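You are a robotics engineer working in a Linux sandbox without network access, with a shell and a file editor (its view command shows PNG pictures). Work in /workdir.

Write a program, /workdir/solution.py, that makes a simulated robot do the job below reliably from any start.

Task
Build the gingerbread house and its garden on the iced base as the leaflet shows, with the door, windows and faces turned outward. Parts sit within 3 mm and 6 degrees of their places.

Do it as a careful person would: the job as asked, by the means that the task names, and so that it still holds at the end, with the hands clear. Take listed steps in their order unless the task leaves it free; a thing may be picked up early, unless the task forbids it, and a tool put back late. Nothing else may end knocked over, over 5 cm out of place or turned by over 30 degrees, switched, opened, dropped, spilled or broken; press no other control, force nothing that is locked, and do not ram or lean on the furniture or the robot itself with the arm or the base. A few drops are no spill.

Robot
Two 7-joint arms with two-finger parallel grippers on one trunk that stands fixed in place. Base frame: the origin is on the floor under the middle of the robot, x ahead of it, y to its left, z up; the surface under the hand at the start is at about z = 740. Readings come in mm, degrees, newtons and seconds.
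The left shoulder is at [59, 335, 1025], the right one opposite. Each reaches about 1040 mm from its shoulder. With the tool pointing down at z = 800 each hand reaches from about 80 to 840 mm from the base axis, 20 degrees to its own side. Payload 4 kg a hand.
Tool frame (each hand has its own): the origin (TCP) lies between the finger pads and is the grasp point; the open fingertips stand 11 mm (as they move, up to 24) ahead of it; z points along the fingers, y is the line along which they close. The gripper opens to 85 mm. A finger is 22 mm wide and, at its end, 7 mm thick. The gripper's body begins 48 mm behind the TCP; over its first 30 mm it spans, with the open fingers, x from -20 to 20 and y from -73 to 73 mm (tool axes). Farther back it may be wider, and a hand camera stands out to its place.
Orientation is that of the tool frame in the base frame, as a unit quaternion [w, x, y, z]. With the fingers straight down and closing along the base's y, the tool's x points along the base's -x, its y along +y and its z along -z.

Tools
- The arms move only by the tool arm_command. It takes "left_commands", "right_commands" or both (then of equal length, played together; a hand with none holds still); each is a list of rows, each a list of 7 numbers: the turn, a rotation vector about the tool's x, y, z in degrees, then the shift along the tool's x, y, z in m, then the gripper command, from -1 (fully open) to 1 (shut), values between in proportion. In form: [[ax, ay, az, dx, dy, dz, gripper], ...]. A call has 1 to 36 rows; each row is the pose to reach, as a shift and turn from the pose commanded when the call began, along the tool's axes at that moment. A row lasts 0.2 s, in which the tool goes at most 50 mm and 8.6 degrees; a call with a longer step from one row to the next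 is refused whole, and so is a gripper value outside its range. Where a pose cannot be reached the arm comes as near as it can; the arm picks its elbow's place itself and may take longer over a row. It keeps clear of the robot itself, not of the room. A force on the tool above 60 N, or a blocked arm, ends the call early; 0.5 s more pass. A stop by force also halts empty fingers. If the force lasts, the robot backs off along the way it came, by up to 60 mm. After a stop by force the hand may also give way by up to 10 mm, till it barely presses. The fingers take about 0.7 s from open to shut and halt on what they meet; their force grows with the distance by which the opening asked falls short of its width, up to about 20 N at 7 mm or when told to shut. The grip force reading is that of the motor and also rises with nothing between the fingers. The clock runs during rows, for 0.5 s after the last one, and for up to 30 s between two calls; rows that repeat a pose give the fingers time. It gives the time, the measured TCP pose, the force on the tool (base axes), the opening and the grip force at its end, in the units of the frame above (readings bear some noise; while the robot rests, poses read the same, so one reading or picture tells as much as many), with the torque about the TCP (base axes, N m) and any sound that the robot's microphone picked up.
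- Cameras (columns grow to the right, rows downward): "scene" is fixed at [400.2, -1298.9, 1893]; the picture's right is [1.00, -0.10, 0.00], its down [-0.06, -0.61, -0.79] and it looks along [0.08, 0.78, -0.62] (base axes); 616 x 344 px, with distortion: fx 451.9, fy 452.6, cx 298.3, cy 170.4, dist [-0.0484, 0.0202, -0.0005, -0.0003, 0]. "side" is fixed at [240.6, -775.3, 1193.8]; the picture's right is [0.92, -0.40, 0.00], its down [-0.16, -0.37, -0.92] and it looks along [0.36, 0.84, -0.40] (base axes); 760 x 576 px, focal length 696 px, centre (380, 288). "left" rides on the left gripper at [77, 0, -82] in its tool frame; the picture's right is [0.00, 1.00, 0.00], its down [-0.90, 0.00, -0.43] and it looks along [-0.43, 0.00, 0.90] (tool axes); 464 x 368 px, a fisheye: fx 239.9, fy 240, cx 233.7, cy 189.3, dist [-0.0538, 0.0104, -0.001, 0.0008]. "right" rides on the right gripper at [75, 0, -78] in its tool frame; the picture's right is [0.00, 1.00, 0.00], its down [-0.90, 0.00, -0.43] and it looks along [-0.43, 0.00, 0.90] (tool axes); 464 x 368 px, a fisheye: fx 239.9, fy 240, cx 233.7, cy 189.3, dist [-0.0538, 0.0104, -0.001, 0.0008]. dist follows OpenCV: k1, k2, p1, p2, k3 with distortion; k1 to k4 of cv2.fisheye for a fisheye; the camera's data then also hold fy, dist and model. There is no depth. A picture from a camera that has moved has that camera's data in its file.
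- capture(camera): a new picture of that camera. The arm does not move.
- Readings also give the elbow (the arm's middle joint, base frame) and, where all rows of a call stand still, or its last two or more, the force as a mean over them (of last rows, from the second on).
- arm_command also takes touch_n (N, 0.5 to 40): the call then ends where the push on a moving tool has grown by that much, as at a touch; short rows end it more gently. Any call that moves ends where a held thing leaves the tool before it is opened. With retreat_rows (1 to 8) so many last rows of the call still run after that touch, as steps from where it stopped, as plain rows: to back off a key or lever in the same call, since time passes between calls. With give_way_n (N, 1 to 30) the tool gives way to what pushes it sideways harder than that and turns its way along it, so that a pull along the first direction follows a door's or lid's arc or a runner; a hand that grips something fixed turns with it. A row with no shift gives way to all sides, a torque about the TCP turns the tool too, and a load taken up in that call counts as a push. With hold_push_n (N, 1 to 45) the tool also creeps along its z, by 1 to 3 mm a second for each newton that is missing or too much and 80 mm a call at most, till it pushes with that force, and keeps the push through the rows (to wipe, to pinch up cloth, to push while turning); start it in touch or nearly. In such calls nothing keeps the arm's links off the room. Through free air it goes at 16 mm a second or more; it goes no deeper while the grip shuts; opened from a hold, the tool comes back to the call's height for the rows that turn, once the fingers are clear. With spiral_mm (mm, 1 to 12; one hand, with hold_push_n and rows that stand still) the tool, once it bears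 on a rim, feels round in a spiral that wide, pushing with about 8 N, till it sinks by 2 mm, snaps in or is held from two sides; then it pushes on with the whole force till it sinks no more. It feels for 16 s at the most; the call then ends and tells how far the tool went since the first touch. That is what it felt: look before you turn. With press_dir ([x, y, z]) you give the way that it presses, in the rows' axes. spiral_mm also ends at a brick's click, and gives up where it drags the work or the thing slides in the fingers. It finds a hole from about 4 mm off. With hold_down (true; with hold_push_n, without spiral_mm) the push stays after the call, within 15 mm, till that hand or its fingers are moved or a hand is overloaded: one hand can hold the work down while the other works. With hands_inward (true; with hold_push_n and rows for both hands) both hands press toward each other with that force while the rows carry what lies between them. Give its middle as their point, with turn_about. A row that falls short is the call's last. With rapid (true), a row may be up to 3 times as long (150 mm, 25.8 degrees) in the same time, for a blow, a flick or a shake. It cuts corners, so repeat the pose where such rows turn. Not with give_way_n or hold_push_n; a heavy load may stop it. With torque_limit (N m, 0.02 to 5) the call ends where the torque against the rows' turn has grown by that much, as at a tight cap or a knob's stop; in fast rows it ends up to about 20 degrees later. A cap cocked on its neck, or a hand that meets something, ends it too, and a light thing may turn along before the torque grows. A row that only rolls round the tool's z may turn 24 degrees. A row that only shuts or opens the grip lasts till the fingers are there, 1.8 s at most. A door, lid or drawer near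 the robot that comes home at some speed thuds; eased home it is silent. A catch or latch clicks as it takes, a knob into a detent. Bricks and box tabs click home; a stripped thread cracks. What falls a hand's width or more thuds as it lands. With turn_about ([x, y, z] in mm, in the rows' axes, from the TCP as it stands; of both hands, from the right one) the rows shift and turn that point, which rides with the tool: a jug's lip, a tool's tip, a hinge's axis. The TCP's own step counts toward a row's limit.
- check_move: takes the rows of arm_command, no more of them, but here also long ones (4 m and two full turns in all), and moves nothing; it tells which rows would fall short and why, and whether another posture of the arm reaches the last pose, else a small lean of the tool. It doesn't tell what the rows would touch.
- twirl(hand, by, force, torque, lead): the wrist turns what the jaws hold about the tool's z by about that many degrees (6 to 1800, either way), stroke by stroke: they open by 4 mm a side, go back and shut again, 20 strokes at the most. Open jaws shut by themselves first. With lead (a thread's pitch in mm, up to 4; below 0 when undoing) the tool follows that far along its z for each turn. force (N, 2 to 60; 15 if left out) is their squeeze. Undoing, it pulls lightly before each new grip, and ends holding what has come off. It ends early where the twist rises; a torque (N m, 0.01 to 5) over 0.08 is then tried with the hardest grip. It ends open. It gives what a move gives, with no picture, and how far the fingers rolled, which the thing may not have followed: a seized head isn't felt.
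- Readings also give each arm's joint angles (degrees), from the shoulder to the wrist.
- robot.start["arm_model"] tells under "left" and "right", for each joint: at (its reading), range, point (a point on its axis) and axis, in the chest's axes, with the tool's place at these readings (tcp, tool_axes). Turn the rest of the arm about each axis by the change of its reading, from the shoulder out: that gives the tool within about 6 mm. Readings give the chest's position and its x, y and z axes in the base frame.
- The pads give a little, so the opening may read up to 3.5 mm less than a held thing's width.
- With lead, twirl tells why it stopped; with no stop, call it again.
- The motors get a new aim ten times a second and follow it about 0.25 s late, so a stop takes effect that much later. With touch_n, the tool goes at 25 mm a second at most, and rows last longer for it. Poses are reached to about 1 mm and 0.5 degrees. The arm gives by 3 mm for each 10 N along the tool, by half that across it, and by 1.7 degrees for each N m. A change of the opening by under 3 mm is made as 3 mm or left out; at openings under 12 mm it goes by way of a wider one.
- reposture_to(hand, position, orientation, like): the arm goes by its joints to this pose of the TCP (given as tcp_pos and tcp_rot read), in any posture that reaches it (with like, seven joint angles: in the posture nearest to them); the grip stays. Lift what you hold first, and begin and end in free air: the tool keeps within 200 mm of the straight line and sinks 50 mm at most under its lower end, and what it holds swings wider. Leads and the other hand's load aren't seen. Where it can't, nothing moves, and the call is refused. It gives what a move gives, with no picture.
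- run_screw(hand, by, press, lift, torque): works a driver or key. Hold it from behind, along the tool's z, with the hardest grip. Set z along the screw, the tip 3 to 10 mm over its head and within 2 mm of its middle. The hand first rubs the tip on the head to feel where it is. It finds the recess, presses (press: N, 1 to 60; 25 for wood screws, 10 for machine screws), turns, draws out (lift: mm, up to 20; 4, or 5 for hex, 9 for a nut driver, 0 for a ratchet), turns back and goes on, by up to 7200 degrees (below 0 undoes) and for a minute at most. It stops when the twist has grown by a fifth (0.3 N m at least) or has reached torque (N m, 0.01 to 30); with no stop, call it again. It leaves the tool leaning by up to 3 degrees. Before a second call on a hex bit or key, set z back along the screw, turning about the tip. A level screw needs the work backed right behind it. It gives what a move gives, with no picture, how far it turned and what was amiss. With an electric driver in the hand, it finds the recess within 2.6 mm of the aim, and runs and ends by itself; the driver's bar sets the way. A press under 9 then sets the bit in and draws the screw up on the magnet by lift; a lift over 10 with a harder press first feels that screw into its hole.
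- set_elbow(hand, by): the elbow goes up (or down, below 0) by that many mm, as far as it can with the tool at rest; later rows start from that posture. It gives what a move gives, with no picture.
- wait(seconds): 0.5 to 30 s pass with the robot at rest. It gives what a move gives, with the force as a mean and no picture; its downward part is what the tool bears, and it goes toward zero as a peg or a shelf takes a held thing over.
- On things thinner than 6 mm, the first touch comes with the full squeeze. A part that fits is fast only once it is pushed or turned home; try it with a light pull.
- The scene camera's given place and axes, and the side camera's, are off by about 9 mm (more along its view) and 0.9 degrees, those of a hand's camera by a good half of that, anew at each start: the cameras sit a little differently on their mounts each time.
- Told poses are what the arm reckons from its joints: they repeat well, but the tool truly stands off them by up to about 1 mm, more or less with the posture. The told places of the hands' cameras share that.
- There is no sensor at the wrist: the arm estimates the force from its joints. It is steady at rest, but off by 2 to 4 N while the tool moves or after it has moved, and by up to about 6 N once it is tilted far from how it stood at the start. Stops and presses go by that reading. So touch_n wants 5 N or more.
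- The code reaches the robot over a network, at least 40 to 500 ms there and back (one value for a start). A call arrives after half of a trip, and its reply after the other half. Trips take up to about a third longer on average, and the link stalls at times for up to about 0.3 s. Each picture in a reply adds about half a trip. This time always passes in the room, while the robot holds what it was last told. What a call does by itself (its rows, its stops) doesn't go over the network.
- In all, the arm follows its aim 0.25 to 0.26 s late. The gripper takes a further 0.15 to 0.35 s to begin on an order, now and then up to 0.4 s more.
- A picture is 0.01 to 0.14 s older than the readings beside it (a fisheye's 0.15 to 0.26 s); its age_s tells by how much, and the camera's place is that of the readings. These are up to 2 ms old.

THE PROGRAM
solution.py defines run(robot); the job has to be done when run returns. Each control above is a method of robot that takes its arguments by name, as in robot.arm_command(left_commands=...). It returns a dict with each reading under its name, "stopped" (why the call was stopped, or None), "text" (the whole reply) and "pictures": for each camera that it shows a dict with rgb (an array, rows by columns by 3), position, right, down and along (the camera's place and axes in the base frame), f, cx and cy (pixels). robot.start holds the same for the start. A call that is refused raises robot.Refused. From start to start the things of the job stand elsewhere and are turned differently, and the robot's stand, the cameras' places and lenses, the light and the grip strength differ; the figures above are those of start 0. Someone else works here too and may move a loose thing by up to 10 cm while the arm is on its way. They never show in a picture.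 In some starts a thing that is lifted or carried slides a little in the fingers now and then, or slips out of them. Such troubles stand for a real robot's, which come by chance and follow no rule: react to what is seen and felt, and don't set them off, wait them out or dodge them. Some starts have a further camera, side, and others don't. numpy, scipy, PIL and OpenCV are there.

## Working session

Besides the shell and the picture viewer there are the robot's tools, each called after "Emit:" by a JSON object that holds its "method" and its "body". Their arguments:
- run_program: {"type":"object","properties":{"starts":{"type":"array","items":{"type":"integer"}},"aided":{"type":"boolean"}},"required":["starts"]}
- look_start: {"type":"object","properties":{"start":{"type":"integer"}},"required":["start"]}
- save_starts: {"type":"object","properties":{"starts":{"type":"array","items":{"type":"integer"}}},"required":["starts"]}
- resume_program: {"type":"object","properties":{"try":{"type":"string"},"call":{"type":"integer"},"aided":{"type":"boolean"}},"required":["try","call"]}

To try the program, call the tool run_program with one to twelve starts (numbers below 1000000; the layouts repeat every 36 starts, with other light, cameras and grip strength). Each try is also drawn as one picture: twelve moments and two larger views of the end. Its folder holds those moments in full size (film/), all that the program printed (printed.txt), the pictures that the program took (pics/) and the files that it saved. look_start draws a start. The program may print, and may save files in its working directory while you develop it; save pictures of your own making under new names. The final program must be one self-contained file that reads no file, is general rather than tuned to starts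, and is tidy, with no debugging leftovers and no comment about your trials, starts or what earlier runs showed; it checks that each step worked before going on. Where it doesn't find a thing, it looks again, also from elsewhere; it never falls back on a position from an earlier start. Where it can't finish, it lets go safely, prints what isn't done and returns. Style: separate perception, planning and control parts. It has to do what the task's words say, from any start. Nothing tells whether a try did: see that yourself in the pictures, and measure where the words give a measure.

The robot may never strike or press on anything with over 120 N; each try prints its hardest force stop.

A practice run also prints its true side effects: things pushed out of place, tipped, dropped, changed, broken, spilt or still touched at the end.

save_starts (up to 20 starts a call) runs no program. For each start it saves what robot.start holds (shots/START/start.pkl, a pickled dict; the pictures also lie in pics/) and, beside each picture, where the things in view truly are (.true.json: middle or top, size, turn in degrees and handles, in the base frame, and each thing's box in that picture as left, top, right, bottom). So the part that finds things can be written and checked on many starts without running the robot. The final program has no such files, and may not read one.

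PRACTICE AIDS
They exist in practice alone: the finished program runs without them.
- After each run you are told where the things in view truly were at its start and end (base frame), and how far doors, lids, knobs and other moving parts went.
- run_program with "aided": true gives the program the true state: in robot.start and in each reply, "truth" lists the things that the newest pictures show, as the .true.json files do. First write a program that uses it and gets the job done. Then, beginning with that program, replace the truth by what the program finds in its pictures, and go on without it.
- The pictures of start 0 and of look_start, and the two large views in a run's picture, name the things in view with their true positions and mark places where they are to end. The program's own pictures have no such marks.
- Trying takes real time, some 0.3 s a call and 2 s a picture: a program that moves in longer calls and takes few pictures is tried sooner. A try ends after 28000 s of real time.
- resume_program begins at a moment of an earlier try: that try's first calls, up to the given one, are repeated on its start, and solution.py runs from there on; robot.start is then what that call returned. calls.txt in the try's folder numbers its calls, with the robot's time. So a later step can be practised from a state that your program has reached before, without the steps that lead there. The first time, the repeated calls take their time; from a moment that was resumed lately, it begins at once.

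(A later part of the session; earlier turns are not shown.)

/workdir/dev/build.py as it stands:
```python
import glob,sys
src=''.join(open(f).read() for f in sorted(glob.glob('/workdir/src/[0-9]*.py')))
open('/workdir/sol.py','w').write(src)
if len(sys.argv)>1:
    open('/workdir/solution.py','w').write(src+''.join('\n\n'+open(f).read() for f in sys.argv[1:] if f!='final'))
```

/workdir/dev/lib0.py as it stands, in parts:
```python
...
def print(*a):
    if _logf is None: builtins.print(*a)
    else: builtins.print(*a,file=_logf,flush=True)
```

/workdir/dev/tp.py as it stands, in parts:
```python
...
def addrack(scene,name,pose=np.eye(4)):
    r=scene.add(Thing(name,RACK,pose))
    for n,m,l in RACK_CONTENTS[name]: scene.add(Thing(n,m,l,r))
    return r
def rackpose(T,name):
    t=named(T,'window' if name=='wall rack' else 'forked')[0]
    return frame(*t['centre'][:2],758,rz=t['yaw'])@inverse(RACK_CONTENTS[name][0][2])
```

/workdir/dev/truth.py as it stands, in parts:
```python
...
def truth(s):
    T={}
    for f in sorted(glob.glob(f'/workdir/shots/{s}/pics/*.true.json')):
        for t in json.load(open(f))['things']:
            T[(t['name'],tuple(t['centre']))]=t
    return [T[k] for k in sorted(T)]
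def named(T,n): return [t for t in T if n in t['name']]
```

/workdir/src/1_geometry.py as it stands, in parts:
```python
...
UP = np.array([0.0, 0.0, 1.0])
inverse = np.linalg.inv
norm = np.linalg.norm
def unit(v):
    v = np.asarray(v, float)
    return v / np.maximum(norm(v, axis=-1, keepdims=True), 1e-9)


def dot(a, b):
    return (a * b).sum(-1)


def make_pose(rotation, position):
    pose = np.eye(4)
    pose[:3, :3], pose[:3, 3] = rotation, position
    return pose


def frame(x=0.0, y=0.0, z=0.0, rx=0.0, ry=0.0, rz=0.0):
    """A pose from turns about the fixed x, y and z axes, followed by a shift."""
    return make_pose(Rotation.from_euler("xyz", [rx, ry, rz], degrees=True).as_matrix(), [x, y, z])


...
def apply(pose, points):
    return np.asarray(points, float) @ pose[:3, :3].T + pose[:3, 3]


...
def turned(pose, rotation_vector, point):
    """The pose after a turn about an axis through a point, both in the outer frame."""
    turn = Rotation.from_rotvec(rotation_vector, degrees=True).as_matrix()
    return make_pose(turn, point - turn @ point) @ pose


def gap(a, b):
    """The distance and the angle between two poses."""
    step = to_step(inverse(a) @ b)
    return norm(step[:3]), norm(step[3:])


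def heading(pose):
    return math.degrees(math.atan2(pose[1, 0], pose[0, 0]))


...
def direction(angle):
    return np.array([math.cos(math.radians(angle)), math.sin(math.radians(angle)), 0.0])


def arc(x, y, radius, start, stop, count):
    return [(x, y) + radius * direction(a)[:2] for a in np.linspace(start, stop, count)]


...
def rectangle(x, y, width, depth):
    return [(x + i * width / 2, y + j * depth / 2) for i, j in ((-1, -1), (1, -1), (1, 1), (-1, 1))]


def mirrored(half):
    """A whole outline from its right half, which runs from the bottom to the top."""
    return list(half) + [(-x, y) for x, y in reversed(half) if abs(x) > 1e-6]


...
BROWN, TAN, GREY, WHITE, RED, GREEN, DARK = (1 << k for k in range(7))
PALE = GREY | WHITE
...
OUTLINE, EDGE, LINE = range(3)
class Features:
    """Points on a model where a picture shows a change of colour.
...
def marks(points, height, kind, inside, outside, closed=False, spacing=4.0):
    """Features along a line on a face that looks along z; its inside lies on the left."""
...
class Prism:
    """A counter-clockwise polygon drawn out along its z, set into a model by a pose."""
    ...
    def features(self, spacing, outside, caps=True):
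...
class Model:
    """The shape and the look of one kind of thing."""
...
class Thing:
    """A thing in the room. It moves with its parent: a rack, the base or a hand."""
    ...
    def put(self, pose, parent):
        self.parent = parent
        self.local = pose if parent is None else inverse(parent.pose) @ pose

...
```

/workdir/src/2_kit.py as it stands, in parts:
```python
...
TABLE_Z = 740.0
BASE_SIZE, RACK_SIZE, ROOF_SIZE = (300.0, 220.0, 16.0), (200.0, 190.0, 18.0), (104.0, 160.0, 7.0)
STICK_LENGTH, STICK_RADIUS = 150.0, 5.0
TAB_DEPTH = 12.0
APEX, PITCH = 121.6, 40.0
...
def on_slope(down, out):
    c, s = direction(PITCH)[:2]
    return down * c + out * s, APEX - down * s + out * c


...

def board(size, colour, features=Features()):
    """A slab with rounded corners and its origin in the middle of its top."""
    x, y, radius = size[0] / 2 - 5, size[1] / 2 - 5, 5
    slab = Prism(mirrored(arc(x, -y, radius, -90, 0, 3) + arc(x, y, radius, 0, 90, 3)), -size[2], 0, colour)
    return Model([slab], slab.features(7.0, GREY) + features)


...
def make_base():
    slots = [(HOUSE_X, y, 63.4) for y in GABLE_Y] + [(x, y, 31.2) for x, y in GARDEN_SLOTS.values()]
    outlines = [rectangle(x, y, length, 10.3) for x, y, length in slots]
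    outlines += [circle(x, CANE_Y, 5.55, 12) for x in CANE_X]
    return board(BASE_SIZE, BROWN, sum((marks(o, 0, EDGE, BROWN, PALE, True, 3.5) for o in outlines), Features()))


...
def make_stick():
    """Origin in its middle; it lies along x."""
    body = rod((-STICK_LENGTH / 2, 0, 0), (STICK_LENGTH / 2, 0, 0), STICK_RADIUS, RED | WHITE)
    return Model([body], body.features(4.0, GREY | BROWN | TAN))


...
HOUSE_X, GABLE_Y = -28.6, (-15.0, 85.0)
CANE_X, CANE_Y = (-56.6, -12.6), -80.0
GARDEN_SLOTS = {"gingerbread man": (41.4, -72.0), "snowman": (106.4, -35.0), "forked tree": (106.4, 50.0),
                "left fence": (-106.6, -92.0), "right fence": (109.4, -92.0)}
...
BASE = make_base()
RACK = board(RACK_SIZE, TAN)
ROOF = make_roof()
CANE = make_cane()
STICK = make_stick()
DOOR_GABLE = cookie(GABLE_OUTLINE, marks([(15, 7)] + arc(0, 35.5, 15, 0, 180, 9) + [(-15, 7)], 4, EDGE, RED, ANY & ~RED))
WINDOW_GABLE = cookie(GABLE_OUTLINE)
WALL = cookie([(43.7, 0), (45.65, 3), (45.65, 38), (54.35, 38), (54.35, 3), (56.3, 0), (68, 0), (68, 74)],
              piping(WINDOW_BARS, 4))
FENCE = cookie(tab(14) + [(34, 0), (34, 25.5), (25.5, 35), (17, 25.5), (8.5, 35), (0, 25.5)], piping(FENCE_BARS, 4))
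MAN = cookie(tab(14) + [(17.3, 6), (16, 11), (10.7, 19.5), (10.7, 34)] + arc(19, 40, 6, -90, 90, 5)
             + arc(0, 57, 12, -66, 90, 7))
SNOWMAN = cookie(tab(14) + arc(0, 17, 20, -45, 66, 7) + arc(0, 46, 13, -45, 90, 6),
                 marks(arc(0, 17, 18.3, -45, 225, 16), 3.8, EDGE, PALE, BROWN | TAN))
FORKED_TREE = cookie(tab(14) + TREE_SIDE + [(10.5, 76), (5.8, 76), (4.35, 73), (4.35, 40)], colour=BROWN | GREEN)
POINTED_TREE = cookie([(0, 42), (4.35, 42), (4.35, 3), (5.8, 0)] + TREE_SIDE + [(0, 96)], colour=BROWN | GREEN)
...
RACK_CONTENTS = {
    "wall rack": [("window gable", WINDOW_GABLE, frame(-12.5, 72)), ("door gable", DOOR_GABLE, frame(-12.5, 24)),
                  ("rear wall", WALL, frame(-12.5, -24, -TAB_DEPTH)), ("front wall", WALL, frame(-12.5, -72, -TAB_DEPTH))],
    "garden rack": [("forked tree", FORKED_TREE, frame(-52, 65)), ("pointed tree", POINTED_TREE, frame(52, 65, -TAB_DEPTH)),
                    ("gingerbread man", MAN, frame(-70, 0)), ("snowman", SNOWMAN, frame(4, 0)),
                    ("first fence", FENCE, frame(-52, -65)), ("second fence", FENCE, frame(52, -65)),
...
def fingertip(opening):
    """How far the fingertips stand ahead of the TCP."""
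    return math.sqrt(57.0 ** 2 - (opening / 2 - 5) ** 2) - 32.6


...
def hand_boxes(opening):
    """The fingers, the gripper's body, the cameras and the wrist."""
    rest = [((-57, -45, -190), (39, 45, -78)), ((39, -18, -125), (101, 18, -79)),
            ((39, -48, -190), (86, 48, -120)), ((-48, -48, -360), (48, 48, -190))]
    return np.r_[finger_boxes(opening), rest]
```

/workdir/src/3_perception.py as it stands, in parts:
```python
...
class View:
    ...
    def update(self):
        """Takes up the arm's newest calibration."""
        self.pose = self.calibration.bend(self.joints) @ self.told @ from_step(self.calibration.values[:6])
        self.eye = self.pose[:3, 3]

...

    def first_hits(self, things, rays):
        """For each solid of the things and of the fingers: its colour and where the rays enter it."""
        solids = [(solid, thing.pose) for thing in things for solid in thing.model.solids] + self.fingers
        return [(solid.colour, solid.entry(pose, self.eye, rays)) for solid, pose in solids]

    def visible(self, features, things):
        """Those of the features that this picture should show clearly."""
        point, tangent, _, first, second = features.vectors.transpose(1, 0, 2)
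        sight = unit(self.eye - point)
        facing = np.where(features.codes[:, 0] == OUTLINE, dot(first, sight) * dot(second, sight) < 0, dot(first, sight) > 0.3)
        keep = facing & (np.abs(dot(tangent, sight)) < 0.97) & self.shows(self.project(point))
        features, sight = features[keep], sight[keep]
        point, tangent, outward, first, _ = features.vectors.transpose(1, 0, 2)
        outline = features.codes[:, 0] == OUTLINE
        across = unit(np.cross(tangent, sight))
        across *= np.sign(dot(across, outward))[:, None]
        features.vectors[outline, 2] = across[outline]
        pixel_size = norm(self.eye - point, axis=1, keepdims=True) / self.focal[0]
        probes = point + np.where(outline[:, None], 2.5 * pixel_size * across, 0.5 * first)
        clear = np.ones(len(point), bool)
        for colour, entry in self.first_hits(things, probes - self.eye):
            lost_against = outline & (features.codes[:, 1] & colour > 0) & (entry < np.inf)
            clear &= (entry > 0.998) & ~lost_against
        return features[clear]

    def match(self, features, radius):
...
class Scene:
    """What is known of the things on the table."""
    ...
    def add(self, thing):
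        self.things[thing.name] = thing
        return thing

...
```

View /workdir/v/a.png

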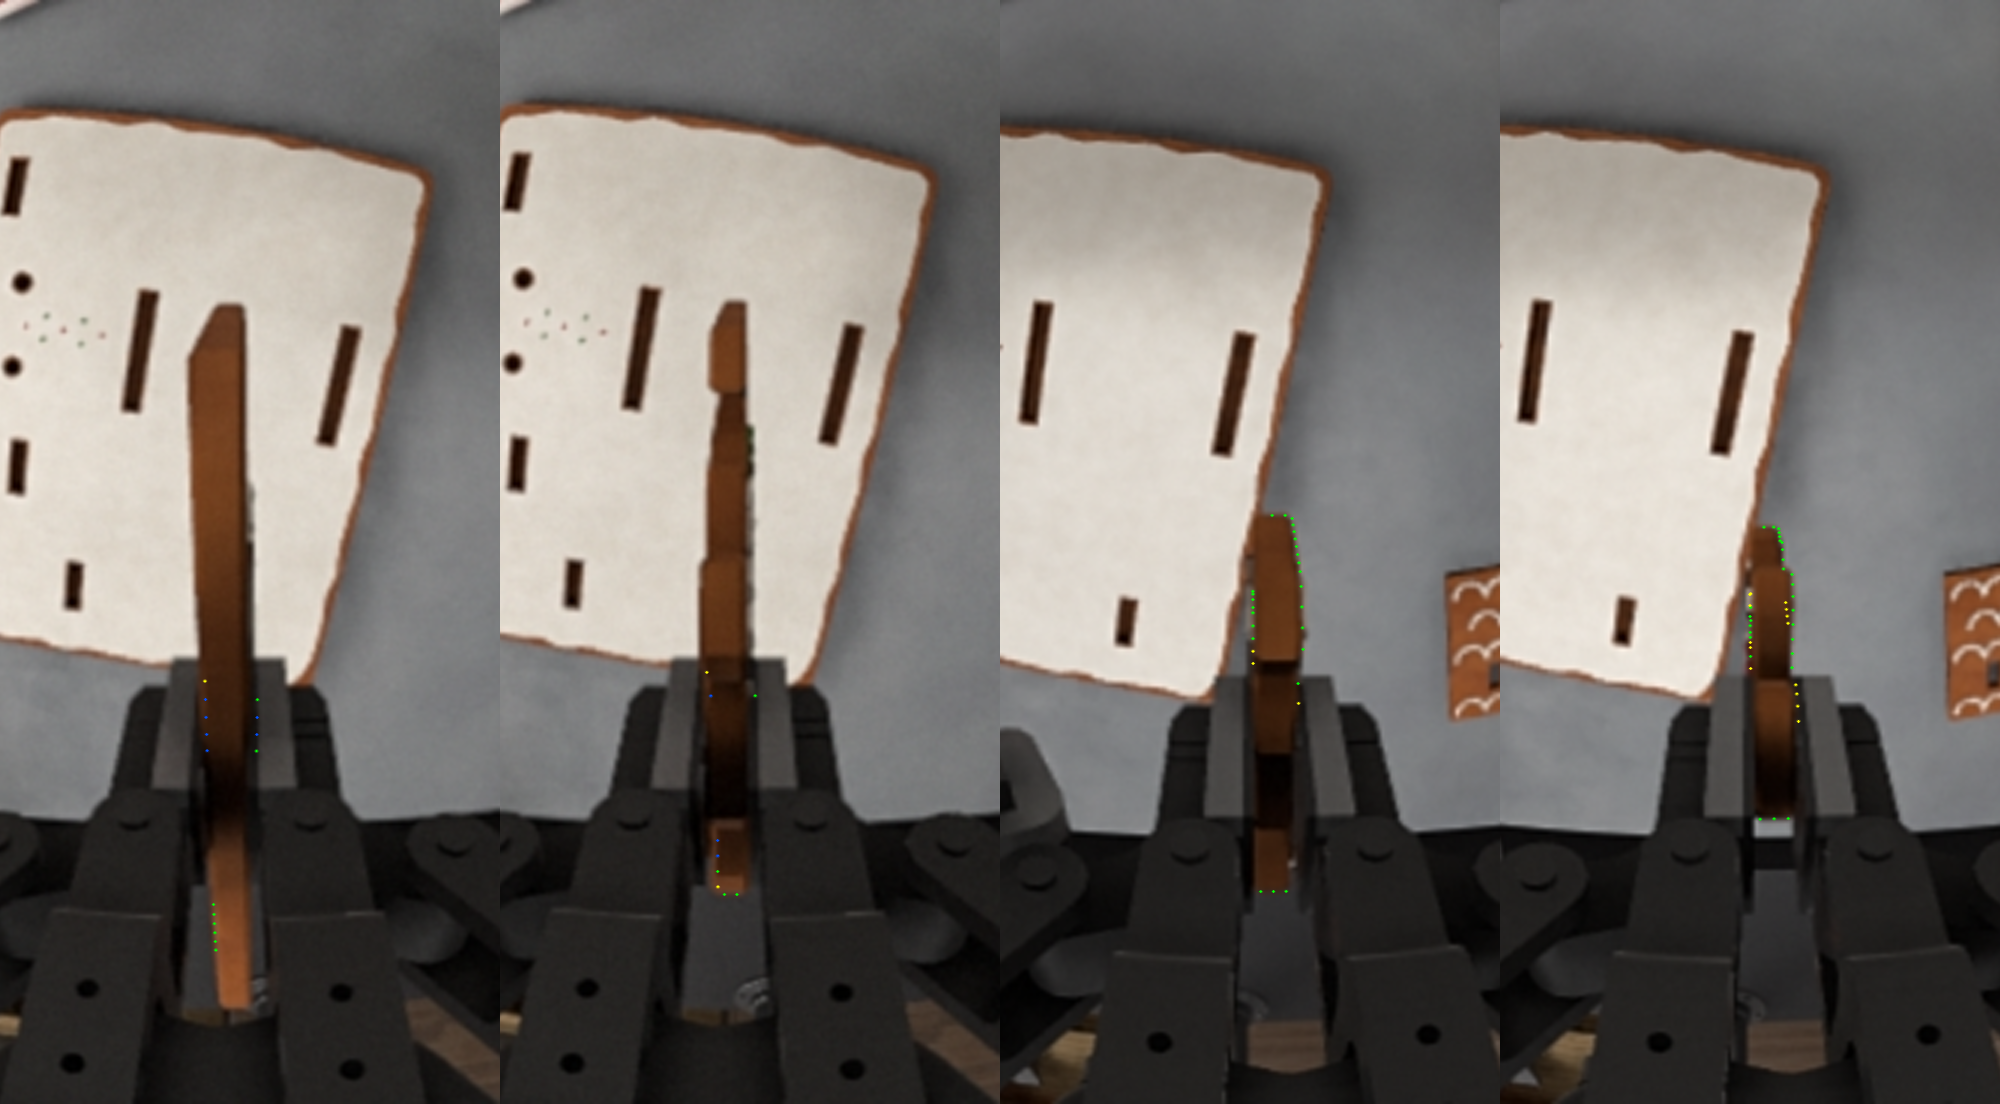

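```bash
cd /workdir && python - <<'E'
import re
def sub(f,a,b):
    s=open(f).read(); assert s.count(a)==1,(f,a,s.count(a)); open(f,'w').write(s.replace(a,b))
sub('src/3_perception.py','''    def first_hits(self, things, rays):
        """For each solid of the things and of the fingers: its colour and where the rays enter it."""
        solids = [(solid, thing.pose) for thing in things for solid in thing.model.solids] + self.fingers
        return [(solid.colour, solid.entry(pose, self.eye, rays)) for solid, pose in solids]
''','''    def first_hits(self, things, rays):
        """Where each ray first meets one of the things or a finger, and the colour there (0 for a miss)."""
        solids = [(solid, thing.pose) for thing in things for solid in thing.model.solids] + self.fingers
        entries = np.array([solid.entry(pose, self.eye, rays) for solid, pose in solids])
        colours = np.array([solid.colour for solid, _ in solids])
        return entries.min(0), colours[entries.argmin(0)] * np.isfinite(entries.min(0))
''')
sub('src/3_perception.py','''        clear = np.ones(len(point), bool)
        for colour, entry in self.first_hits(things, probes - self.eye):
            lost_against = outline & (features.codes[:, 1] & colour > 0) & (entry < np.inf)
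            clear &= (entry > 0.998) & ~lost_against
        return features[clear]
''','''        entry, behind = self.first_hits(things, probes - self.eye)
        return features[(entry > 0.998) & ~(outline & (behind > 0) & (behind & ~features.codes[:, 2] > 0))]
''')
sub('src/2_kit.py','''def board(size, colour, features=Features()):
    """A slab with rounded corners and its origin in the middle of its top."""
    x, y, radius = size[0] / 2 - 5, size[1] / 2 - 5, 5
    slab = Prism(mirrored(arc(x, -y, radius, -90, 0, 3) + arc(x, y, radius, 0, 90, 3)), -size[2], 0, colour)
    return Model([slab], slab.features(7.0, GREY) + features)
''','''def slab(size, colour):
    """A board with rounded corners and its origin in the middle of its top."""
    x, y, radius = size[0] / 2 - 5, size[1] / 2 - 5, 5
    return Prism(mirrored(arc(x, -y, radius, -90, 0, 3) + arc(x, y, radius, 0, 90, 3)), -size[2], 0, colour)
''')
sub('src/2_kit.py','''    return board(BASE_SIZE, BROWN, sum((marks(o, 0, EDGE, BROWN, PALE, True, 3.5) for o in outlines), Features()))
''','''    cake, icing = slab(BASE_SIZE, BROWN), Prism(rectangle(0, 0, BASE_SIZE[0] - 12, BASE_SIZE[1] - 12), -1, 0.05, WHITE)
    rim = cake.features(7.0, PALE)
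    return Model([cake, icing], sum((marks(o, 0, EDGE, BROWN, PALE, True, 3.5) for o in outlines),
                                    rim[rim.vectors[:, 0, 2] < -1]))


def make_rack():
    board = slab(RACK_SIZE, TAN)
    return Model([board], board.features(7.0, PALE))
''')
sub('src/2_kit.py','RACK = board(RACK_SIZE, TAN)','RACK = make_rack()')
sub('src/2_kit.py','''    return Model([body], body.features(4.0, GREY | BROWN | TAN))''','''    return Model([body], body.features(4.0, PALE | BROWN | TAN))''')
sub('src/2_kit.py','STICK_RADIUS, RED | WHITE)','STICK_RADIUS, RED)')
E
cat > src/4_planning.py <<'E'
# =====================================================================================
# Planning
# =====================================================================================

SHOULDERS = {"left": np.array([59.0, 335.0, 1025.0]), "right": np.array([59.0, -335.0, 1025.0])}
UPPER_ARM, FOREARM, WRIST = 421.0, 314.5, 309.5
MAX_REACH, MAX_TWIST = 726.0, 155.0
FINGERS_DOWN = frame(ry=180)


class Trouble(Exception):
    """A step did not work or cannot be done."""


def forearm(side, point, axis):
    """The forearm's direction and the wrist's distance from the shoulder, for a TCP and a tool axis."""
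    reach = point - WRIST * axis - SHOULDERS[side]
    line, distance = unit(reach), np.clip(norm(reach), 200.0, 733.0)
    along = (UPPER_ARM ** 2 - FOREARM ** 2 + distance ** 2) / (2 * distance)
    across = unit(np.cross(UP, line))
    elbow = unit(np.cross(line, across) + across * (0.3 if side == "left" else -0.3))
    return unit(line * (distance - along) - elbow * math.sqrt(UPPER_ARM ** 2 - along ** 2)), norm(reach)


def tool_pose(side, point, axis, twist_angle):
    """The pose with this TCP and tool axis in which the last joint stands at about this angle."""
    y = unit(np.cross(axis, forearm(side, point, axis)[0]))
    return make_pose(np.c_[np.cross(y, axis), y, axis], point) @ frame(rz=twist_angle)


def twist(side, pose):
    return heading(inverse(tool_pose(side, pose[:3, 3], pose[:3, 2], 0.0)) @ pose)


def strain(side, pose):
    """How near the arm is to its limits in a pose; over 1 is out of reach."""
    arm, distance = forearm(side, pose[:3, 3], pose[:3, 2])
    bend = math.degrees(math.acos(np.clip(arm @ pose[:3, 2], -1, 1)))
    return max(abs(distance - 540) / (MAX_REACH - 540), abs(bend - 62) / 50, abs(twist(side, pose)) / MAX_TWIST)


def within_reach(side, pose, pivot, limit=MAX_REACH):
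    """The pose, leaned about a point toward the shoulder as far as the arm's length needs."""
    for _ in range(8):
        wrist = pose[:3, 3] - WRIST * pose[:3, 2]
        excess = norm(wrist - SHOULDERS[side]) - limit
        if excess < 0.1:
            break
        axis = np.cross(unit(wrist - SHOULDERS[side]), wrist - pivot)
        pose = turned(pose, unit(axis) * min(math.degrees(excess / norm(axis)), 10.0), pivot)
    return pose


def clearance(boxes, pose, cloud):
    """The distance of boxes, given in the frame of a pose, from the table and from a cloud of points."""
    lowest = (np.minimum(boxes[:, 0] * pose[2, :3], boxes[:, 1] * pose[2, :3]).sum(1) + pose[2, 3]).min()
    points = apply(inverse(pose), cloud)
    points = points[((points > boxes.min((0, 1)) - 25) & (points < boxes.max((0, 1)) + 25)).all(1), None]
    beyond = np.maximum(np.maximum(boxes[:, 0] - points, points - boxes[:, 1]), 0)
    return min(lowest - TABLE_Z, math.sqrt(dot(beyond, beyond).min(initial=25.0 ** 2)))


def route(side, start, start_twist, end, opening, load, cloud):
    """Poses from start to end on the lowest arch that keeps the hand and its load clear."""
    boxes, end_twist = hand_boxes(opening), twist(side, end)
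    pivot = np.array([0.0, 0.0, fingertip(opening)]) if load is None else load.local[:3, 3]

    def pose_at(share, top):
        progress = share if top is None else smooth((share - 0.12) / 0.76)
        point, axis = (start + (end - start) * progress)[:3, 3], unit((start + (end - start) * progress)[:3, 2])
        if top is not None:
            point[2] += (top - point[2]) * smooth(min(share, 1 - share) / 0.3)
        pose = tool_pose(side, point, axis, start_twist + (end_twist - start_twist) * progress)
        return within_reach(side, pose, apply(pose, pivot), MAX_REACH + 3)

    def room(pose):
        free = clearance(boxes, pose, cloud)
        return free if load is None else min(free, clearance(load.model.bounds[None], pose @ load.local, cloud))

    ends = [(pose, room(pose)) for pose in (start, end)]
    best = (-np.inf, None)
    for lift in (None, 0, 30, 60, 100, 150):
        top = None if lift is None else max(start[2, 3], end[2, 3]) + lift
        poses = [pose_at(share, top) for share in np.linspace(0, 1, 61)]
        spare = min(room(pose) - min([18.0] + [0.7 * free - 1 + 0.2 * gap(pose, other)[0] for other, free in ends])
                    for pose in poses[1:-1])
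        if spare > best[0]:
            best = (spare, poses)
        if spare >= 0:
            break
    if best[0] < -9:
        raise Trouble("no clear way for the %s hand" % side)
    return best[1]


class Hold:
    """A way to hold a thing: the tool's pose in the thing's frame and the openings that go with it."""

    def __init__(self, anchor, depth, width, squeezed, play, cost):
        self.anchor = anchor
        self.tool = anchor @ FINGERS_DOWN @ frame(z=depth - fingertip(width))
        self.width, self.squeezed, self.cost = width, squeezed, cost
        self.wide, self.loose = width + 2 * play, width + 8


def cookie_holds(*anchors):
    """By the faces, with the hand tilted in the cookie's plane. Gingerbread breaks in a harder grip."""
    return [Hold(frame(x, 0, z, ry=tilt) @ frame(rz=flip), 12, 7, 6.4, 8, abs(tilt) / 35 + 0.3 * k)
            for k, (x, z) in enumerate(anchors) for tilt in (0, -12, 12, -24, 24, -35, 35) for flip in (0, 180)]


def knob_holds():
    """By the knob, with the lowest corner of the fingers just clear of the roof."""
    return [Hold(frame(z=8 + np.abs(direction(tilt)) @ (12, 11, 0), ry=tilt, rz=turn), 12, 20, 17.5, 8, abs(tilt) / 40)
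            for turn in range(0, 360, 30) for tilt in (0, -14, 14, -27, 27, -40, 40)]


def cane_holds():
    """Across the hook, which keeps the hand slim toward the house."""
    return [Hold(frame(11, shift, 52, rx=tilt) @ frame(rz=turn), 12, 30, 27.5, 7, abs(tilt) / 35 + abs(shift) / 8)
            for shift in (0, -3.5, 3.5, -7, 7) for tilt in (0, -18, 18, -35, 35) for turn in (-90, 90)]


def stick_holds(along=0.0):
    """From above, with the lowest corner of the fingers just under the stick's axis."""
    return [Hold(frame(along + 7 * np.sign(tilt), 0, 11 * abs(direction(tilt)[1]) - 3.6, ry=tilt) @ frame(rz=flip),
                 0, 10, 0, 8, abs(tilt) / 20) for tilt in (0, -12, 12, -24, 24) for flip in (0, 180)]


HOLDS = {DOOR_GABLE: cookie_holds((0, 103)), WINDOW_GABLE: cookie_holds((0, 103)), WALL: cookie_holds((0, 62)),
         FENCE: cookie_holds((0, 24), (-14, 24), (14, 24)), MAN: cookie_holds((0, 57)), SNOWMAN: cookie_holds((0, 47)),
         FORKED_TREE: cookie_holds((0, 58)), POINTED_TREE: cookie_holds((0, 86)),
         ROOF: knob_holds(), CANE: cane_holds(), STICK: stick_holds()}


class Place:
    """Where a part belongs: its equally good poses on its parent, and its way there along its own z.

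    It is clear of all at 'depth' above its seat, and is let go at 'drop' above it.
    """

    def __init__(self, name, model, poses, depth=TAB_DEPTH, drop=0.0):
        self.name, self.model, self.poses, self.depth, self.drop = name, model, poses, depth, drop


def leaflet_steps():
    """The places in the order of the leaflet; those in one list take parts that are alike."""
    house = frame(HOUSE_X, np.mean(GABLE_Y))
    slot = {name: frame(*centre) for name, centre in GARDEN_SLOTS.items()}
    x, z = on_slope(ROOF_SIZE[0] / 2 + 0.5, 0)
    ridge = house @ frame(z=APEX + STICK_RADIUS / direction(90 - PITCH)[0])
    sides = (("right", 0), ("left", 180))
    return [[Place("door gable", DOOR_GABLE, [frame(HOUSE_X, GABLE_Y[0])])],
            [Place("window gable", WINDOW_GABLE, [frame(HOUSE_X, GABLE_Y[1], rz=180)])],
            [Place(name + " wall", WALL, [house @ frame(rz=turn) @ frame(50, rz=90)], 80) for name, turn in sides],
            [Place(name + " roof", ROOF, [house @ frame(rz=turn) @ frame(x, 0, z, ry=PITCH)], 14) for name, turn in sides],
            [Place("gingerbread man", MAN, [slot["gingerbread man"]])],
            [Place("snowman", SNOWMAN, [slot["snowman"]])],
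            [Place("forked tree", FORKED_TREE, [slot["forked tree"]])],
            [Place("peppermint stick", STICK, [ridge @ frame(rz=turn) for turn in (-90, 90)], 10, 1.2)],
            [Place(name + " fence", FENCE, [slot[name + " fence"]]) for name, _ in sides],
            [Place(name + " cane", CANE, [frame(x, CANE_Y, rz=turn)]) for (name, turn), x in zip(sides, CANE_X[::-1])],
            [Place("pointed tree", POINTED_TREE, [slot["forked tree"] @ frame(rz=turn) for turn in (-90, 90)], 76, 3.0)]]


class Plan:
    """Which hand takes which part, how it holds and leans it, and to which pose of a place it brings it."""

    def __init__(self, cost, side=None, part=None, hold=None, lean=None, place=None, goal=None):
        self.cost, self.side, self.part, self.hold, self.lean, self.place, self.goal = cost, side, part, hold, lean, place, goal


def effort(side, tools, opening, cloud):
    """The cost of working in some tool poses; infinite if one is out of reach or touches something."""
    worst = max(strain(side, tool) for tool in tools)
    free = min(clearance(hand_boxes(opening), tool, cloud) for tool in tools) if worst <= 1 else 0.0
    return 6 * max(worst - 0.6, 0) ** 2 + max(10 - free, 0) / 5 if free > 0.5 else np.inf


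def pick_options(part, sides, holds, cloud):
    """For each hand and hold that can take a part: the cost and the lean of the part that it needs."""
    options = {}
    leans = [0] if part.model in (ROOF, STICK) else [0, -3, 3, -6, 6]
    for side, hold in itertools.product(sides, holds):
        for lean in leans:
            tools = [part.pose @ frame(rx=lean) @ frame(z=z) @ hold.tool for z in (0, TAB_DEPTH + 3)]
            cost = hold.cost + 0.25 * abs(lean) + effort(side, tools, hold.wide, cloud)
            if cost < np.inf:
                options[side, hold] = (cost, lean, twist(side, tools[0]))
                break
    return options


def best_plan(part, options, place, origin, cloud):
    """The cheapest way to bring a part to a place, whose poses are given in the frame 'origin'."""
    best = Plan(np.inf)
    for ((side, hold), (cost, lean, pick_twist)), goal in itertools.product(options.items(), place.poses):
        if cost < best.cost:
            tools = [origin @ goal @ frame(z=z) @ hold.tool for z in (place.drop, place.depth + 8)]
            cost += effort(side, tools, hold.loose, cloud) + abs(twist(side, tools[0]) - pick_twist) / 400
            if cost < best.cost:
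                best = Plan(cost, side, part, hold, lean, place, goal)
    return best


def next_plan(scene, parts, places, origin):
    """Pairs parts with places at the least cost, and gives the cheapest of those plans."""
    plans = {}
    for part in parts:
        cloud = scene.cloud(without=[part])
        options = pick_options(part, SHOULDERS, HOLDS[part.model], cloud)
        plans.update({(part, place): best_plan(part, options, place, origin, cloud) for place in places})
    pairings = [[plans[pair] for pair in zip(order, places)] for order in itertools.permutations(parts)]
    return min(min(pairings, key=lambda pairing: sum(min(plan.cost, 99) for plan in pairing)), key=lambda plan: plan.cost)


E
python - <<'E'
def sub(f,a,b):
    s=open(f).read(); assert s.count(a)==1,(f,a,s.count(a)); open(f,'w').write(s.replace(a,b))
sub('/workdir/src/1_geometry.py','''def arc(x, y''','''def smooth(share):
    share = min(max(share, 0.0), 1.0)
    return share * share * (3 - 2 * share)


def arc(x, y''')
E
cat >> dev/tp.py <<'E'
def truescene(s,level=True):
    T=truth(s); sc=Scene(); b=named(T,'base')[0]
    base=sc.add(Thing('base',BASE,frame(*b['centre'][:2],756,rz=b['yaw'])))
    for n in RACK_CONTENTS: addrack(sc,n,rackpose(T,n))
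    for k,r in enumerate(named(T,'roof')): sc.add(Thing('roof%d'%k,ROOF,frame(*r['centre'][:2],740,rz=r['yaw'])))
    st=named(T,'stick')
    if st and st[0]['centre'][2]<747 and b['tilt']==0: p=frame(*st[0]['centre'],rz=st[0]['yaw']+90)
    else: p=frame(300,0,745,rz=90)
    sc.add(Thing('stick',STICK,p))
    return sc
E
cat > dev/t6.py <<'E'
from dev.tp import *
import sys
for s in map(int,sys.argv[1:]):
    sc=truescene(s); base=sc['base']; out=[]; t0=time.time()
    for places in leaflet_steps():
        places=list(places)
        while places:
            parts=[t for t in sc if t.model is places[0].model and t.parent is not base]
            p=next_plan(sc,parts,places,base.pose)
            if p.cost==np.inf:
                part=parts[0]; place=places[0]; goal=place.poses[0]
                o=pick_options(part,SHOULDERS,HOLDS[part.model],sc.cloud([part]))
                out.append('[%s %s]'%(place.name,'PLACE' if o else 'PICK'))
            else:
                part,place,goal=p.part,p.place,p.goal; out.append('%s%.1f'%(p.side[0],p.cost))
            part.put(base.pose@goal,base); places.remove(place)
    print('%2d'%s,base.pose[:2,3],round(heading(base.pose)),' '.join(out),'%.0fs'%(time.time()-t0),flush=True)
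E
python dev/build.py; (python -m dev.t6 $(seq 0 17) > /tmp/a.txt &  python -m dev.t6 $(seq 18 35) > /tmp/b.txt; wait); cat /tmp/a.txt /tmp/b.txt
```

```text
 0 [510.  38.] 178 l0.2 l1.1 l0.1 l0.4 r0.7 r1.5 r1.6 r0.3 r1.1 r2.9 r1.0 l2.6 r1.1 [right cane PLACE] r2.4 12s
 1 [532. -42.] 15 l0.6 l1.5 l0.1 l0.4 r0.9 l1.2 r1.4 r0.2 r0.6 [peppermint stick PICK] r0.9 r2.0 r1.1 [right cane PLACE] r2.8 13s
 2 [534.  51.] 10 l0.6 l1.1 l0.2 l0.3 l0.7 l0.8 r1.8 r0.7 r2.8 l2.9 r1.2 r1.5 r1.3 [right cane PLACE] [pointed tree PLACE] 13s
 3 [498.  71.] 169 l0.2 l1.0 l0.1 l0.4 r0.7 r1.0 r1.7 r0.4 r1.0 l3.7 r1.1 l3.5 r1.3 [right cane PLACE] r2.6 14s
 4 [507.  30.] -178 l0.8 l2.6 l0.1 l0.4 l0.3 r2.1 r1.8 r0.5 r1.9 l2.9 r1.0 l3.0 r1.1 r4.4 r4.0 14s
 5 [569.  -1.] 4 l0.7 l1.6 l0.1 l0.3 r0.3 r1.7 r1.9 r0.8 [forked tree PLACE] [peppermint stick PICK] r1.1 r1.5 r1.3 [right cane PLACE] [pointed tree PLACE] 16s
 6 [646.  99.] -91 l0.8 l3.7 l0.3 l0.7 r0.4 l0.7 r1.6 r0.3 r2.7 l3.1 r0.7 l2.5 r1.9 [right cane PLACE] [pointed tree PLACE] 15s
 7 [456. -13.] 27 l0.5 l0.9 l0.2 l0.3 l0.6 r1.0 r1.5 r0.3 r1.9 [peppermint stick PICK] r0.9 r2.3 r1.0 [right cane PLACE] r3.4 14s
 8 [562.  20.] -3 l0.5 l1.5 l0.1 l0.4 r0.6 r1.4 r1.5 r0.5 r1.5 r2.9 r0.9 r1.4 r1.6 r2.9 [pointed tree PLACE] 14s
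 9 [489.  54.] 161 l0.3 l1.5 l0.1 l0.4 r0.5 r0.9 r1.7 r0.5 r1.7 [peppermint stick PICK] r1.0 [left fence PLACE] r1.0 [right cane PLACE] r3.6 14s
10 [525. 106.] -6 l0.4 l0.9 l0.1 l0.4 r0.5 l1.4 r1.9 r0.7 r3.5 l3.0 r1.1 r1.5 r1.6 r2.9 [pointed tree PLACE] 13s
11 [625. -12.] -87 l2.2 [window gable PICK] l0.8 l0.8 l0.4 r0.6 r1.3 r0.0 r1.0 l3.5 r0.6 r1.6 r1.4 [right cane PLACE] r2.9 12s
12 [554.  72.] -99 l0.1 l0.9 l0.2 l0.3 l0.4 l1.0 r1.4 r0.1 r0.8 l2.9 r0.8 l1.5 r1.0 [right cane PLACE] r2.6 10s
13 [523.  41.] 179 l0.3 l1.6 l0.1 l0.4 r0.2 r1.7 r1.6 r0.4 r1.2 l2.8 r0.9 [left fence PLACE] r1.3 r3.9 r2.9 10s
14 [448.  12.] 98 l1.1 l2.5 l0.1 l0.4 r0.2 l0.7 r1.7 r0.5 r1.9 l2.8 r1.1 r1.5 r1.0 [right cane PLACE] r4.1 11s
15 [533.  75.] 4 l0.4 l0.7 l0.1 l0.4 r0.2 l1.4 r1.7 r0.6 r2.5 l2.9 r1.1 r1.4 r1.5 r2.9 [pointed tree PLACE] 12s
16 [553.  46.] 19 l0.6 l1.5 l0.2 l0.3 r0.6 l1.4 r1.7 r0.7 r1.7 l2.9 r1.1 r1.8 r1.0 [right cane PLACE] [pointed tree PLACE] 13s
17 [455.  25.] 167 l0.3 l1.6 l0.1 l0.4 l0.6 l1.2 r1.7 r0.5 r1.7 [peppermint stick PICK] r1.0 r2.4 r0.8 [right cane PLACE] r4.1 12s
18 [620.  22.] -95 l0.9 l3.7 l0.3 l0.7 r0.6 l0.7 r1.5 r0.2 r1.8 l3.2 r0.6 r2.1 r1.2 [right cane PLACE] r3.7 12s
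19 [441.  45.] 16 l0.4 l0.2 l0.2 l0.3 l0.6 l0.8 r1.7 r0.4 r2.6 l2.8 r0.9 r2.2 r1.4 [right cane PLACE] r4.2 13s
20 [469.  29.] -176 l0.3 l1.7 l0.1 l0.4 r0.6 l1.0 r1.6 r0.4 r1.1 [peppermint stick PICK] r0.9 r2.6 r0.7 [right cane PLACE] r2.7 13s
21 [499.  -2.] 6 l0.9 l2.1 l0.1 l0.3 r0.7 l1.1 r1.7 r0.4 r2.6 l4.0 r0.8 r2.0 r1.5 [right cane PLACE] r4.6 14s
22 [482. -42.] -179 l0.3 l1.4 l0.1 l0.5 l0.3 r1.4 r1.7 r0.4 r1.2 l2.9 r1.0 r2.2 r0.7 r4.0 r3.2 13s
23 [692. 139.] -92 l1.0 [window gable PLACE] l0.5 l0.8 r0.6 l0.8 r1.9 r0.7 r3.0 l3.7 r1.0 l1.7 r4.9 [right cane PLACE] [pointed tree PLACE] 14s
24 [479.  15.] -160 l0.6 l2.4 l0.2 l0.3 l0.6 l1.0 r1.6 r0.3 r0.4 l5.1 r1.0 l2.1 r0.7 r3.5 r2.2 14s
25 [546. 195.] 1 l1.3 l2.7 l0.1 l0.4 r0.2 l1.6 r3.5 r2.9 [forked tree PLACE] l2.9 r1.3 r1.4 r1.8 [right cane PLACE] [pointed tree PLACE] 15s
26 [537.  58.] 160 l0.3 l1.5 l0.0 l0.5 l0.8 r1.7 r1.7 r0.4 r0.9 l3.0 r1.0 [left fence PLACE] [right cane PLACE] [left cane PLACE] r2.4 16s
27 [575.  85.] -166 l1.5 [window gable PICK] l0.1 l0.7 l0.4 l1.8 r1.7 r0.4 r0.9 l2.9 r1.3 l3.4 [right cane PLACE] [left cane PLACE] r3.5 13s
28 [613. -79.] 5 l1.5 l3.1 l0.1 l1.0 l0.4 l1.6 r2.0 r0.9 [forked tree PLACE] [peppermint stick PICK] r1.0 r1.6 r1.4 [right cane PLACE] [pointed tree PLACE] 13s
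29 [563.  38.] -20 l0.2 l0.4 l0.0 l0.5 r0.8 r1.6 r1.3 r0.2 r0.9 r2.9 r0.8 r1.2 r2.9 r3.7 [pointed tree PLACE] 12s
30 [593.  35.] 4 l0.4 l0.8 l0.1 l0.4 r0.6 l1.6 r2.4 r1.3 [forked tree PLACE] l3.8 r1.1 r1.6 r1.3 [right cane PLACE] [pointed tree PLACE] 11s
31 [571.  -6.] 151 l0.9 l2.5 l0.0 l1.4 l0.5 r1.5 r1.8 r0.5 r2.3 r2.8 r1.0 [left fence PLACE] r1.5 [right cane PLACE] r3.6 12s
32 [567.  43.] -11 l0.8 l2.0 l0.1 l0.4 r0.7 r1.8 r1.5 r0.5 r1.8 l2.9 r0.9 r1.2 r1.9 [right cane PLACE] [pointed tree PLACE] 14s
33 [552.  47.] -176 l0.4 l1.8 l0.1 l0.6 l0.2 r1.8 r1.6 r0.3 r1.0 l2.9 r1.0 l4.7 r3.6 [left cane PLACE] r2.4 14s
34 [450.  48.] 13 l0.4 l0.6 l0.2 l0.3 l0.6 l0.8 r1.4 r0.2 r1.7 [peppermint stick PICK] r0.9 r2.1 r1.4 [right cane PLACE] r3.5 13s
35 [536.  31.] 176 l0.2 l0.8 l0.1 l0.7 l0.7 l1.6 r1.8 r0.5 r2.0 r2.9 r0.9 [left fence PLACE] r1.5 [right cane PLACE] r4.0 14s
```

```bash
cd /workdir && cat > dev/ed.py <<'E'
def sub(f,a,b):
    f='/workdir/src/'+{1:'1_geometry',2:'2_kit',3:'3_perception',4:'4_planning',5:'5_control',6:'6_job'}[f]+'.py'
    s=open(f).read(); assert s.count(a)==1,(f,a,s.count(a)); open(f,'w').write(s.replace(a,b))
E
python - <<'E'
from dev.ed import sub
sub(4,'self.wide, self.loose = width + 2 * play, width + 8','self.wide, self.loose = width + 2 * play, width + play')
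sub(4,'''    return [Hold(frame(11, shift, 52, rx=tilt) @ frame(rz=turn), 12, 30, 27.5, 7, abs(tilt) / 35 + abs(shift) / 8)''','''    return [Hold(frame(11, shift, 56 - abs(tilt) / 9, rx=tilt) @ frame(rz=turn), 12, 30, 27.5, 6, abs(tilt) / 35 + abs(shift) / 8)''')
sub(4,'''def knob_holds():''','''def branch_holds():
    """By the branches on one side, which leaves room for the forked tree."""
    return [Hold(frame(rz=turn) @ frame(6.5 + direction(tilt) @ (11, 12, 0), 0, 60 - tilt / 4, ry=tilt) @ frame(rz=flip),
                 12, 7, 6.4, 8, tilt / 35) for turn in (0, 180) for tilt in (0, 12, 24, 35) for flip in (0, 180)]


def knob_holds():''')
sub(4,'cookie_holds((0, 24), (-14, 24), (14, 24))','cookie_holds((0, 24), (-12, 24), (12, 24), (-24, 24), (24, 24))')
sub(4,'abs(tilt) / 35 + 0.3 * k)\n            for k, (x, z) in enumerate(anchors)','abs(tilt) / 35 + abs(x) / 40)\n            for x, z in anchors')
sub(4,'POINTED_TREE: cookie_holds((0, 86))','POINTED_TREE: branch_holds()')
sub(4,'for turn in (-90, 90)], 76, 3.0)','for turn in (-90, 90)], 76)')
sub(4,'[frame(x, CANE_Y, rz=turn)])','[frame(x, CANE_Y, rz=turn)], drop=2.0)')
E
sed -i "s/else: p=frame(300,0,745,rz=90)/else: p=frame(270,0,745,rz=90)/" dev/tp.py
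python dev/build.py; (python -m dev.t6 $(seq 0 17) > /tmp/a.txt &  python -m dev.t6 $(seq 18 35) > /tmp/b.txt; wait); cat /tmp/a.txt /tmp/b.txt
```

```text
 0 [510.  38.] 178 l0.2 l1.1 l0.1 l0.4 r0.7 r1.5 r1.6 r0.3 r1.1 r3.0 r1.0 l2.2 r0.5 [right cane PLACE] r1.9 16s
 1 [532. -42.] 15 l0.6 l1.5 l0.1 l0.4 r0.9 l1.2 r1.4 r0.2 r0.6 [peppermint stick PICK] r0.9 r1.7 r0.5 [right cane PLACE] r2.2 16s
 2 [534.  51.] 10 l0.6 l1.1 l0.2 l0.3 l0.7 l0.8 r1.8 r0.7 r2.8 l3.0 r1.2 r1.2 r0.7 [right cane PLACE] r2.5 16s
 3 [498.  71.] 169 l0.2 l1.0 l0.1 l0.4 r0.7 r1.0 r1.7 r0.4 r1.0 l3.7 r1.1 l3.0 r0.8 [right cane PLACE] r2.1 14s
 4 [507.  30.] -178 l0.8 l2.6 l0.1 l0.4 l0.3 r2.1 r1.8 r0.5 r1.9 l3.0 r1.0 l2.9 r0.5 r4.4 r3.2 17s
 5 [569.  -1.] 4 l0.7 l1.6 l0.1 l0.3 r0.3 r1.7 r1.9 r0.8 [forked tree PLACE] [peppermint stick PICK] r1.1 r1.2 r0.7 [right cane PLACE] r3.8 13s
 6 [646.  99.] -91 l0.8 l3.7 l0.3 l0.7 r0.4 l0.7 r1.6 r0.3 r2.7 l3.2 r0.8 l2.5 r1.7 [right cane PLACE] r4.0 13s
 7 [456. -13.] 27 l0.5 l0.9 l0.2 l0.3 l0.6 r1.0 r1.5 r0.3 r1.9 [peppermint stick PICK] r0.9 r2.2 r0.4 [right cane PLACE] r2.9 11s
 8 [562.  20.] -3 l0.5 l1.5 l0.1 l0.4 r0.6 r1.4 r1.5 r0.5 r1.5 r3.0 r0.9 r1.1 r1.0 r2.9 r2.9 11s
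 9 [489.  54.] 161 l0.3 l1.5 l0.1 l0.4 r0.5 r0.9 r1.7 r0.5 r1.7 r3.0 r1.0 [left fence PLACE] r0.5 [right cane PLACE] r2.8 12s
10 [525. 106.] -6 l0.4 l0.9 l0.1 l0.4 r0.5 l1.4 r1.9 r0.7 r3.5 l3.0 r1.1 r1.1 r1.0 r2.9 r2.0 10s
11 [625. -12.] -87 l2.2 [window gable PICK] l0.8 l0.8 l0.4 r0.6 r1.3 r0.0 r1.0 l3.6 r0.6 r1.4 r0.8 [right cane PLACE] r2.1 10s
12 [554.  72.] -99 l0.1 l0.9 l0.2 l0.3 l0.4 l1.0 r1.4 r0.1 r0.8 l3.0 r0.8 l1.6 r0.4 [right cane PLACE] r2.1 9s
13 [523.  41.] 179 l0.3 l1.6 l0.1 l0.4 r0.2 r1.7 r1.6 r0.4 r1.2 l2.8 r0.9 [left fence PLACE] r0.7 r3.9 r2.3 10s
14 [448.  12.] 98 l1.1 l2.5 l0.1 l0.4 r0.2 l0.7 r1.7 r0.5 r1.9 l2.8 r1.0 r1.4 r0.4 [right cane PLACE] r3.2 14s
15 [533.  75.] 4 l0.4 l0.7 l0.1 l0.4 r0.2 l1.4 r1.7 r0.6 r2.5 l3.0 r1.0 r1.1 r0.9 r2.9 r2.9 19s
16 [553.  46.] 19 l0.6 l1.5 l0.2 l0.3 r0.6 l1.4 r1.7 r0.7 r1.7 l3.0 r1.1 r1.4 r0.5 [right cane PLACE] r3.6 20s
17 [455.  25.] 167 l0.3 l1.6 l0.1 l0.4 l0.6 l1.2 r1.7 r0.5 r1.7 [peppermint stick PICK] r1.0 r2.2 r0.2 [right cane PLACE] r2.8 18s
18 [620.  22.] -95 l0.9 l3.7 l0.3 l0.7 r0.6 l0.7 r1.5 r0.2 r1.8 l3.3 r0.6 r2.0 r0.6 [right cane PLACE] r2.9 15s
19 [441.  45.] 16 l0.4 l0.2 l0.2 l0.3 l0.6 l0.8 r1.7 r0.4 r2.6 l2.8 r0.9 r1.9 r0.8 [right cane PLACE] r3.6 14s
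20 [469.  29.] -176 l0.3 l1.7 l0.1 l0.4 r0.6 l1.0 r1.6 r0.4 r1.1 l3.0 r0.9 r2.5 r0.1 [right cane PLACE] r2.2 14s
21 [499.  -2.] 6 l0.9 l2.1 l0.1 l0.3 r0.7 l1.1 r1.7 r0.4 r2.6 l4.0 r0.8 r1.8 r1.0 [right cane PLACE] r3.9 14s
22 [482. -42.] -179 l0.3 l1.4 l0.1 l0.5 l0.3 r1.4 r1.7 r0.4 r1.2 l2.9 r1.0 r2.0 r0.1 r4.0 r2.4 16s
23 [692. 139.] -92 l1.0 [window gable PLACE] l0.5 l0.8 r0.6 l0.8 r1.9 r0.7 r3.0 l3.8 r1.0 l1.9 r4.4 [right cane PLACE] r3.8 15s
24 [479.  15.] -160 l0.6 l2.4 l0.2 l0.3 l0.6 l1.0 r1.6 r0.3 r0.4 l3.0 r1.0 l2.2 r0.1 r3.5 r1.7 11s
25 [546. 195.] 1 l1.3 l2.7 l0.1 l0.4 r0.2 l1.6 r3.5 r2.9 [forked tree PLACE] l3.1 r1.0 r1.3 r1.2 [right cane PLACE] [pointed tree PLACE] 13s
26 [537.  58.] 160 l0.3 l1.5 l0.0 l0.5 l0.8 r1.7 r1.7 r0.4 r0.9 l3.0 r1.0 [left fence PLACE] [right cane PLACE] [left cane PLACE] r1.9 13s
27 [575.  85.] -166 l1.5 [window gable PICK] l0.1 l0.7 l0.4 l1.8 r1.7 r0.4 r0.9 l3.0 r1.3 l2.8 [right cane PLACE] [left cane PLACE] r2.2 11s
28 [613. -79.] 5 l1.5 l3.1 l0.1 l1.0 l0.4 l1.6 r2.0 r0.9 [forked tree PLACE] [peppermint stick PICK] r1.0 r1.3 r0.8 [right cane PLACE] r5.2 10s
29 [563.  38.] -20 l0.2 l0.4 l0.0 l0.5 r0.8 r1.6 r1.3 r0.2 r0.9 r3.1 r0.7 r1.0 r2.9 r3.4 r2.3 10s
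30 [593.  35.] 4 l0.4 l0.8 l0.1 l0.4 r0.6 l1.6 r2.4 r1.3 [forked tree PLACE] l3.8 r1.1 r1.2 r0.7 [right cane PLACE] r4.9 10s
31 [571.  -6.] 151 l0.9 l2.5 l0.0 l1.4 l0.5 r1.5 r1.8 r0.5 r2.3 r3.0 r1.0 [left fence PLACE] r1.0 [right cane PLACE] r3.1 11s
32 [567.  43.] -11 l0.8 l2.0 l0.1 l0.4 r0.7 r1.8 r1.5 r0.5 r1.8 l3.1 r0.8 r1.0 r1.3 [right cane PLACE] r2.9 10s
33 [552.  47.] -176 l0.4 l1.8 l0.1 l0.6 l0.2 r1.8 r1.6 r0.3 r1.0 l3.0 r1.0 l4.6 r3.6 [left cane PLACE] r1.9 21s
34 [450.  48.] 13 l0.4 l0.6 l0.2 l0.3 l0.6 l0.8 r1.4 r0.2 r1.7 [peppermint stick PICK] r0.9 r1.9 r0.8 [right cane PLACE] r2.5 20s
35 [536.  31.] 176 l0.2 l0.8 l0.1 l0.7 l0.7 l1.6 r1.8 r0.5 r2.0 r3.0 r0.9 [left fence PLACE] r0.9 [right cane PLACE] r3.2 20s
```

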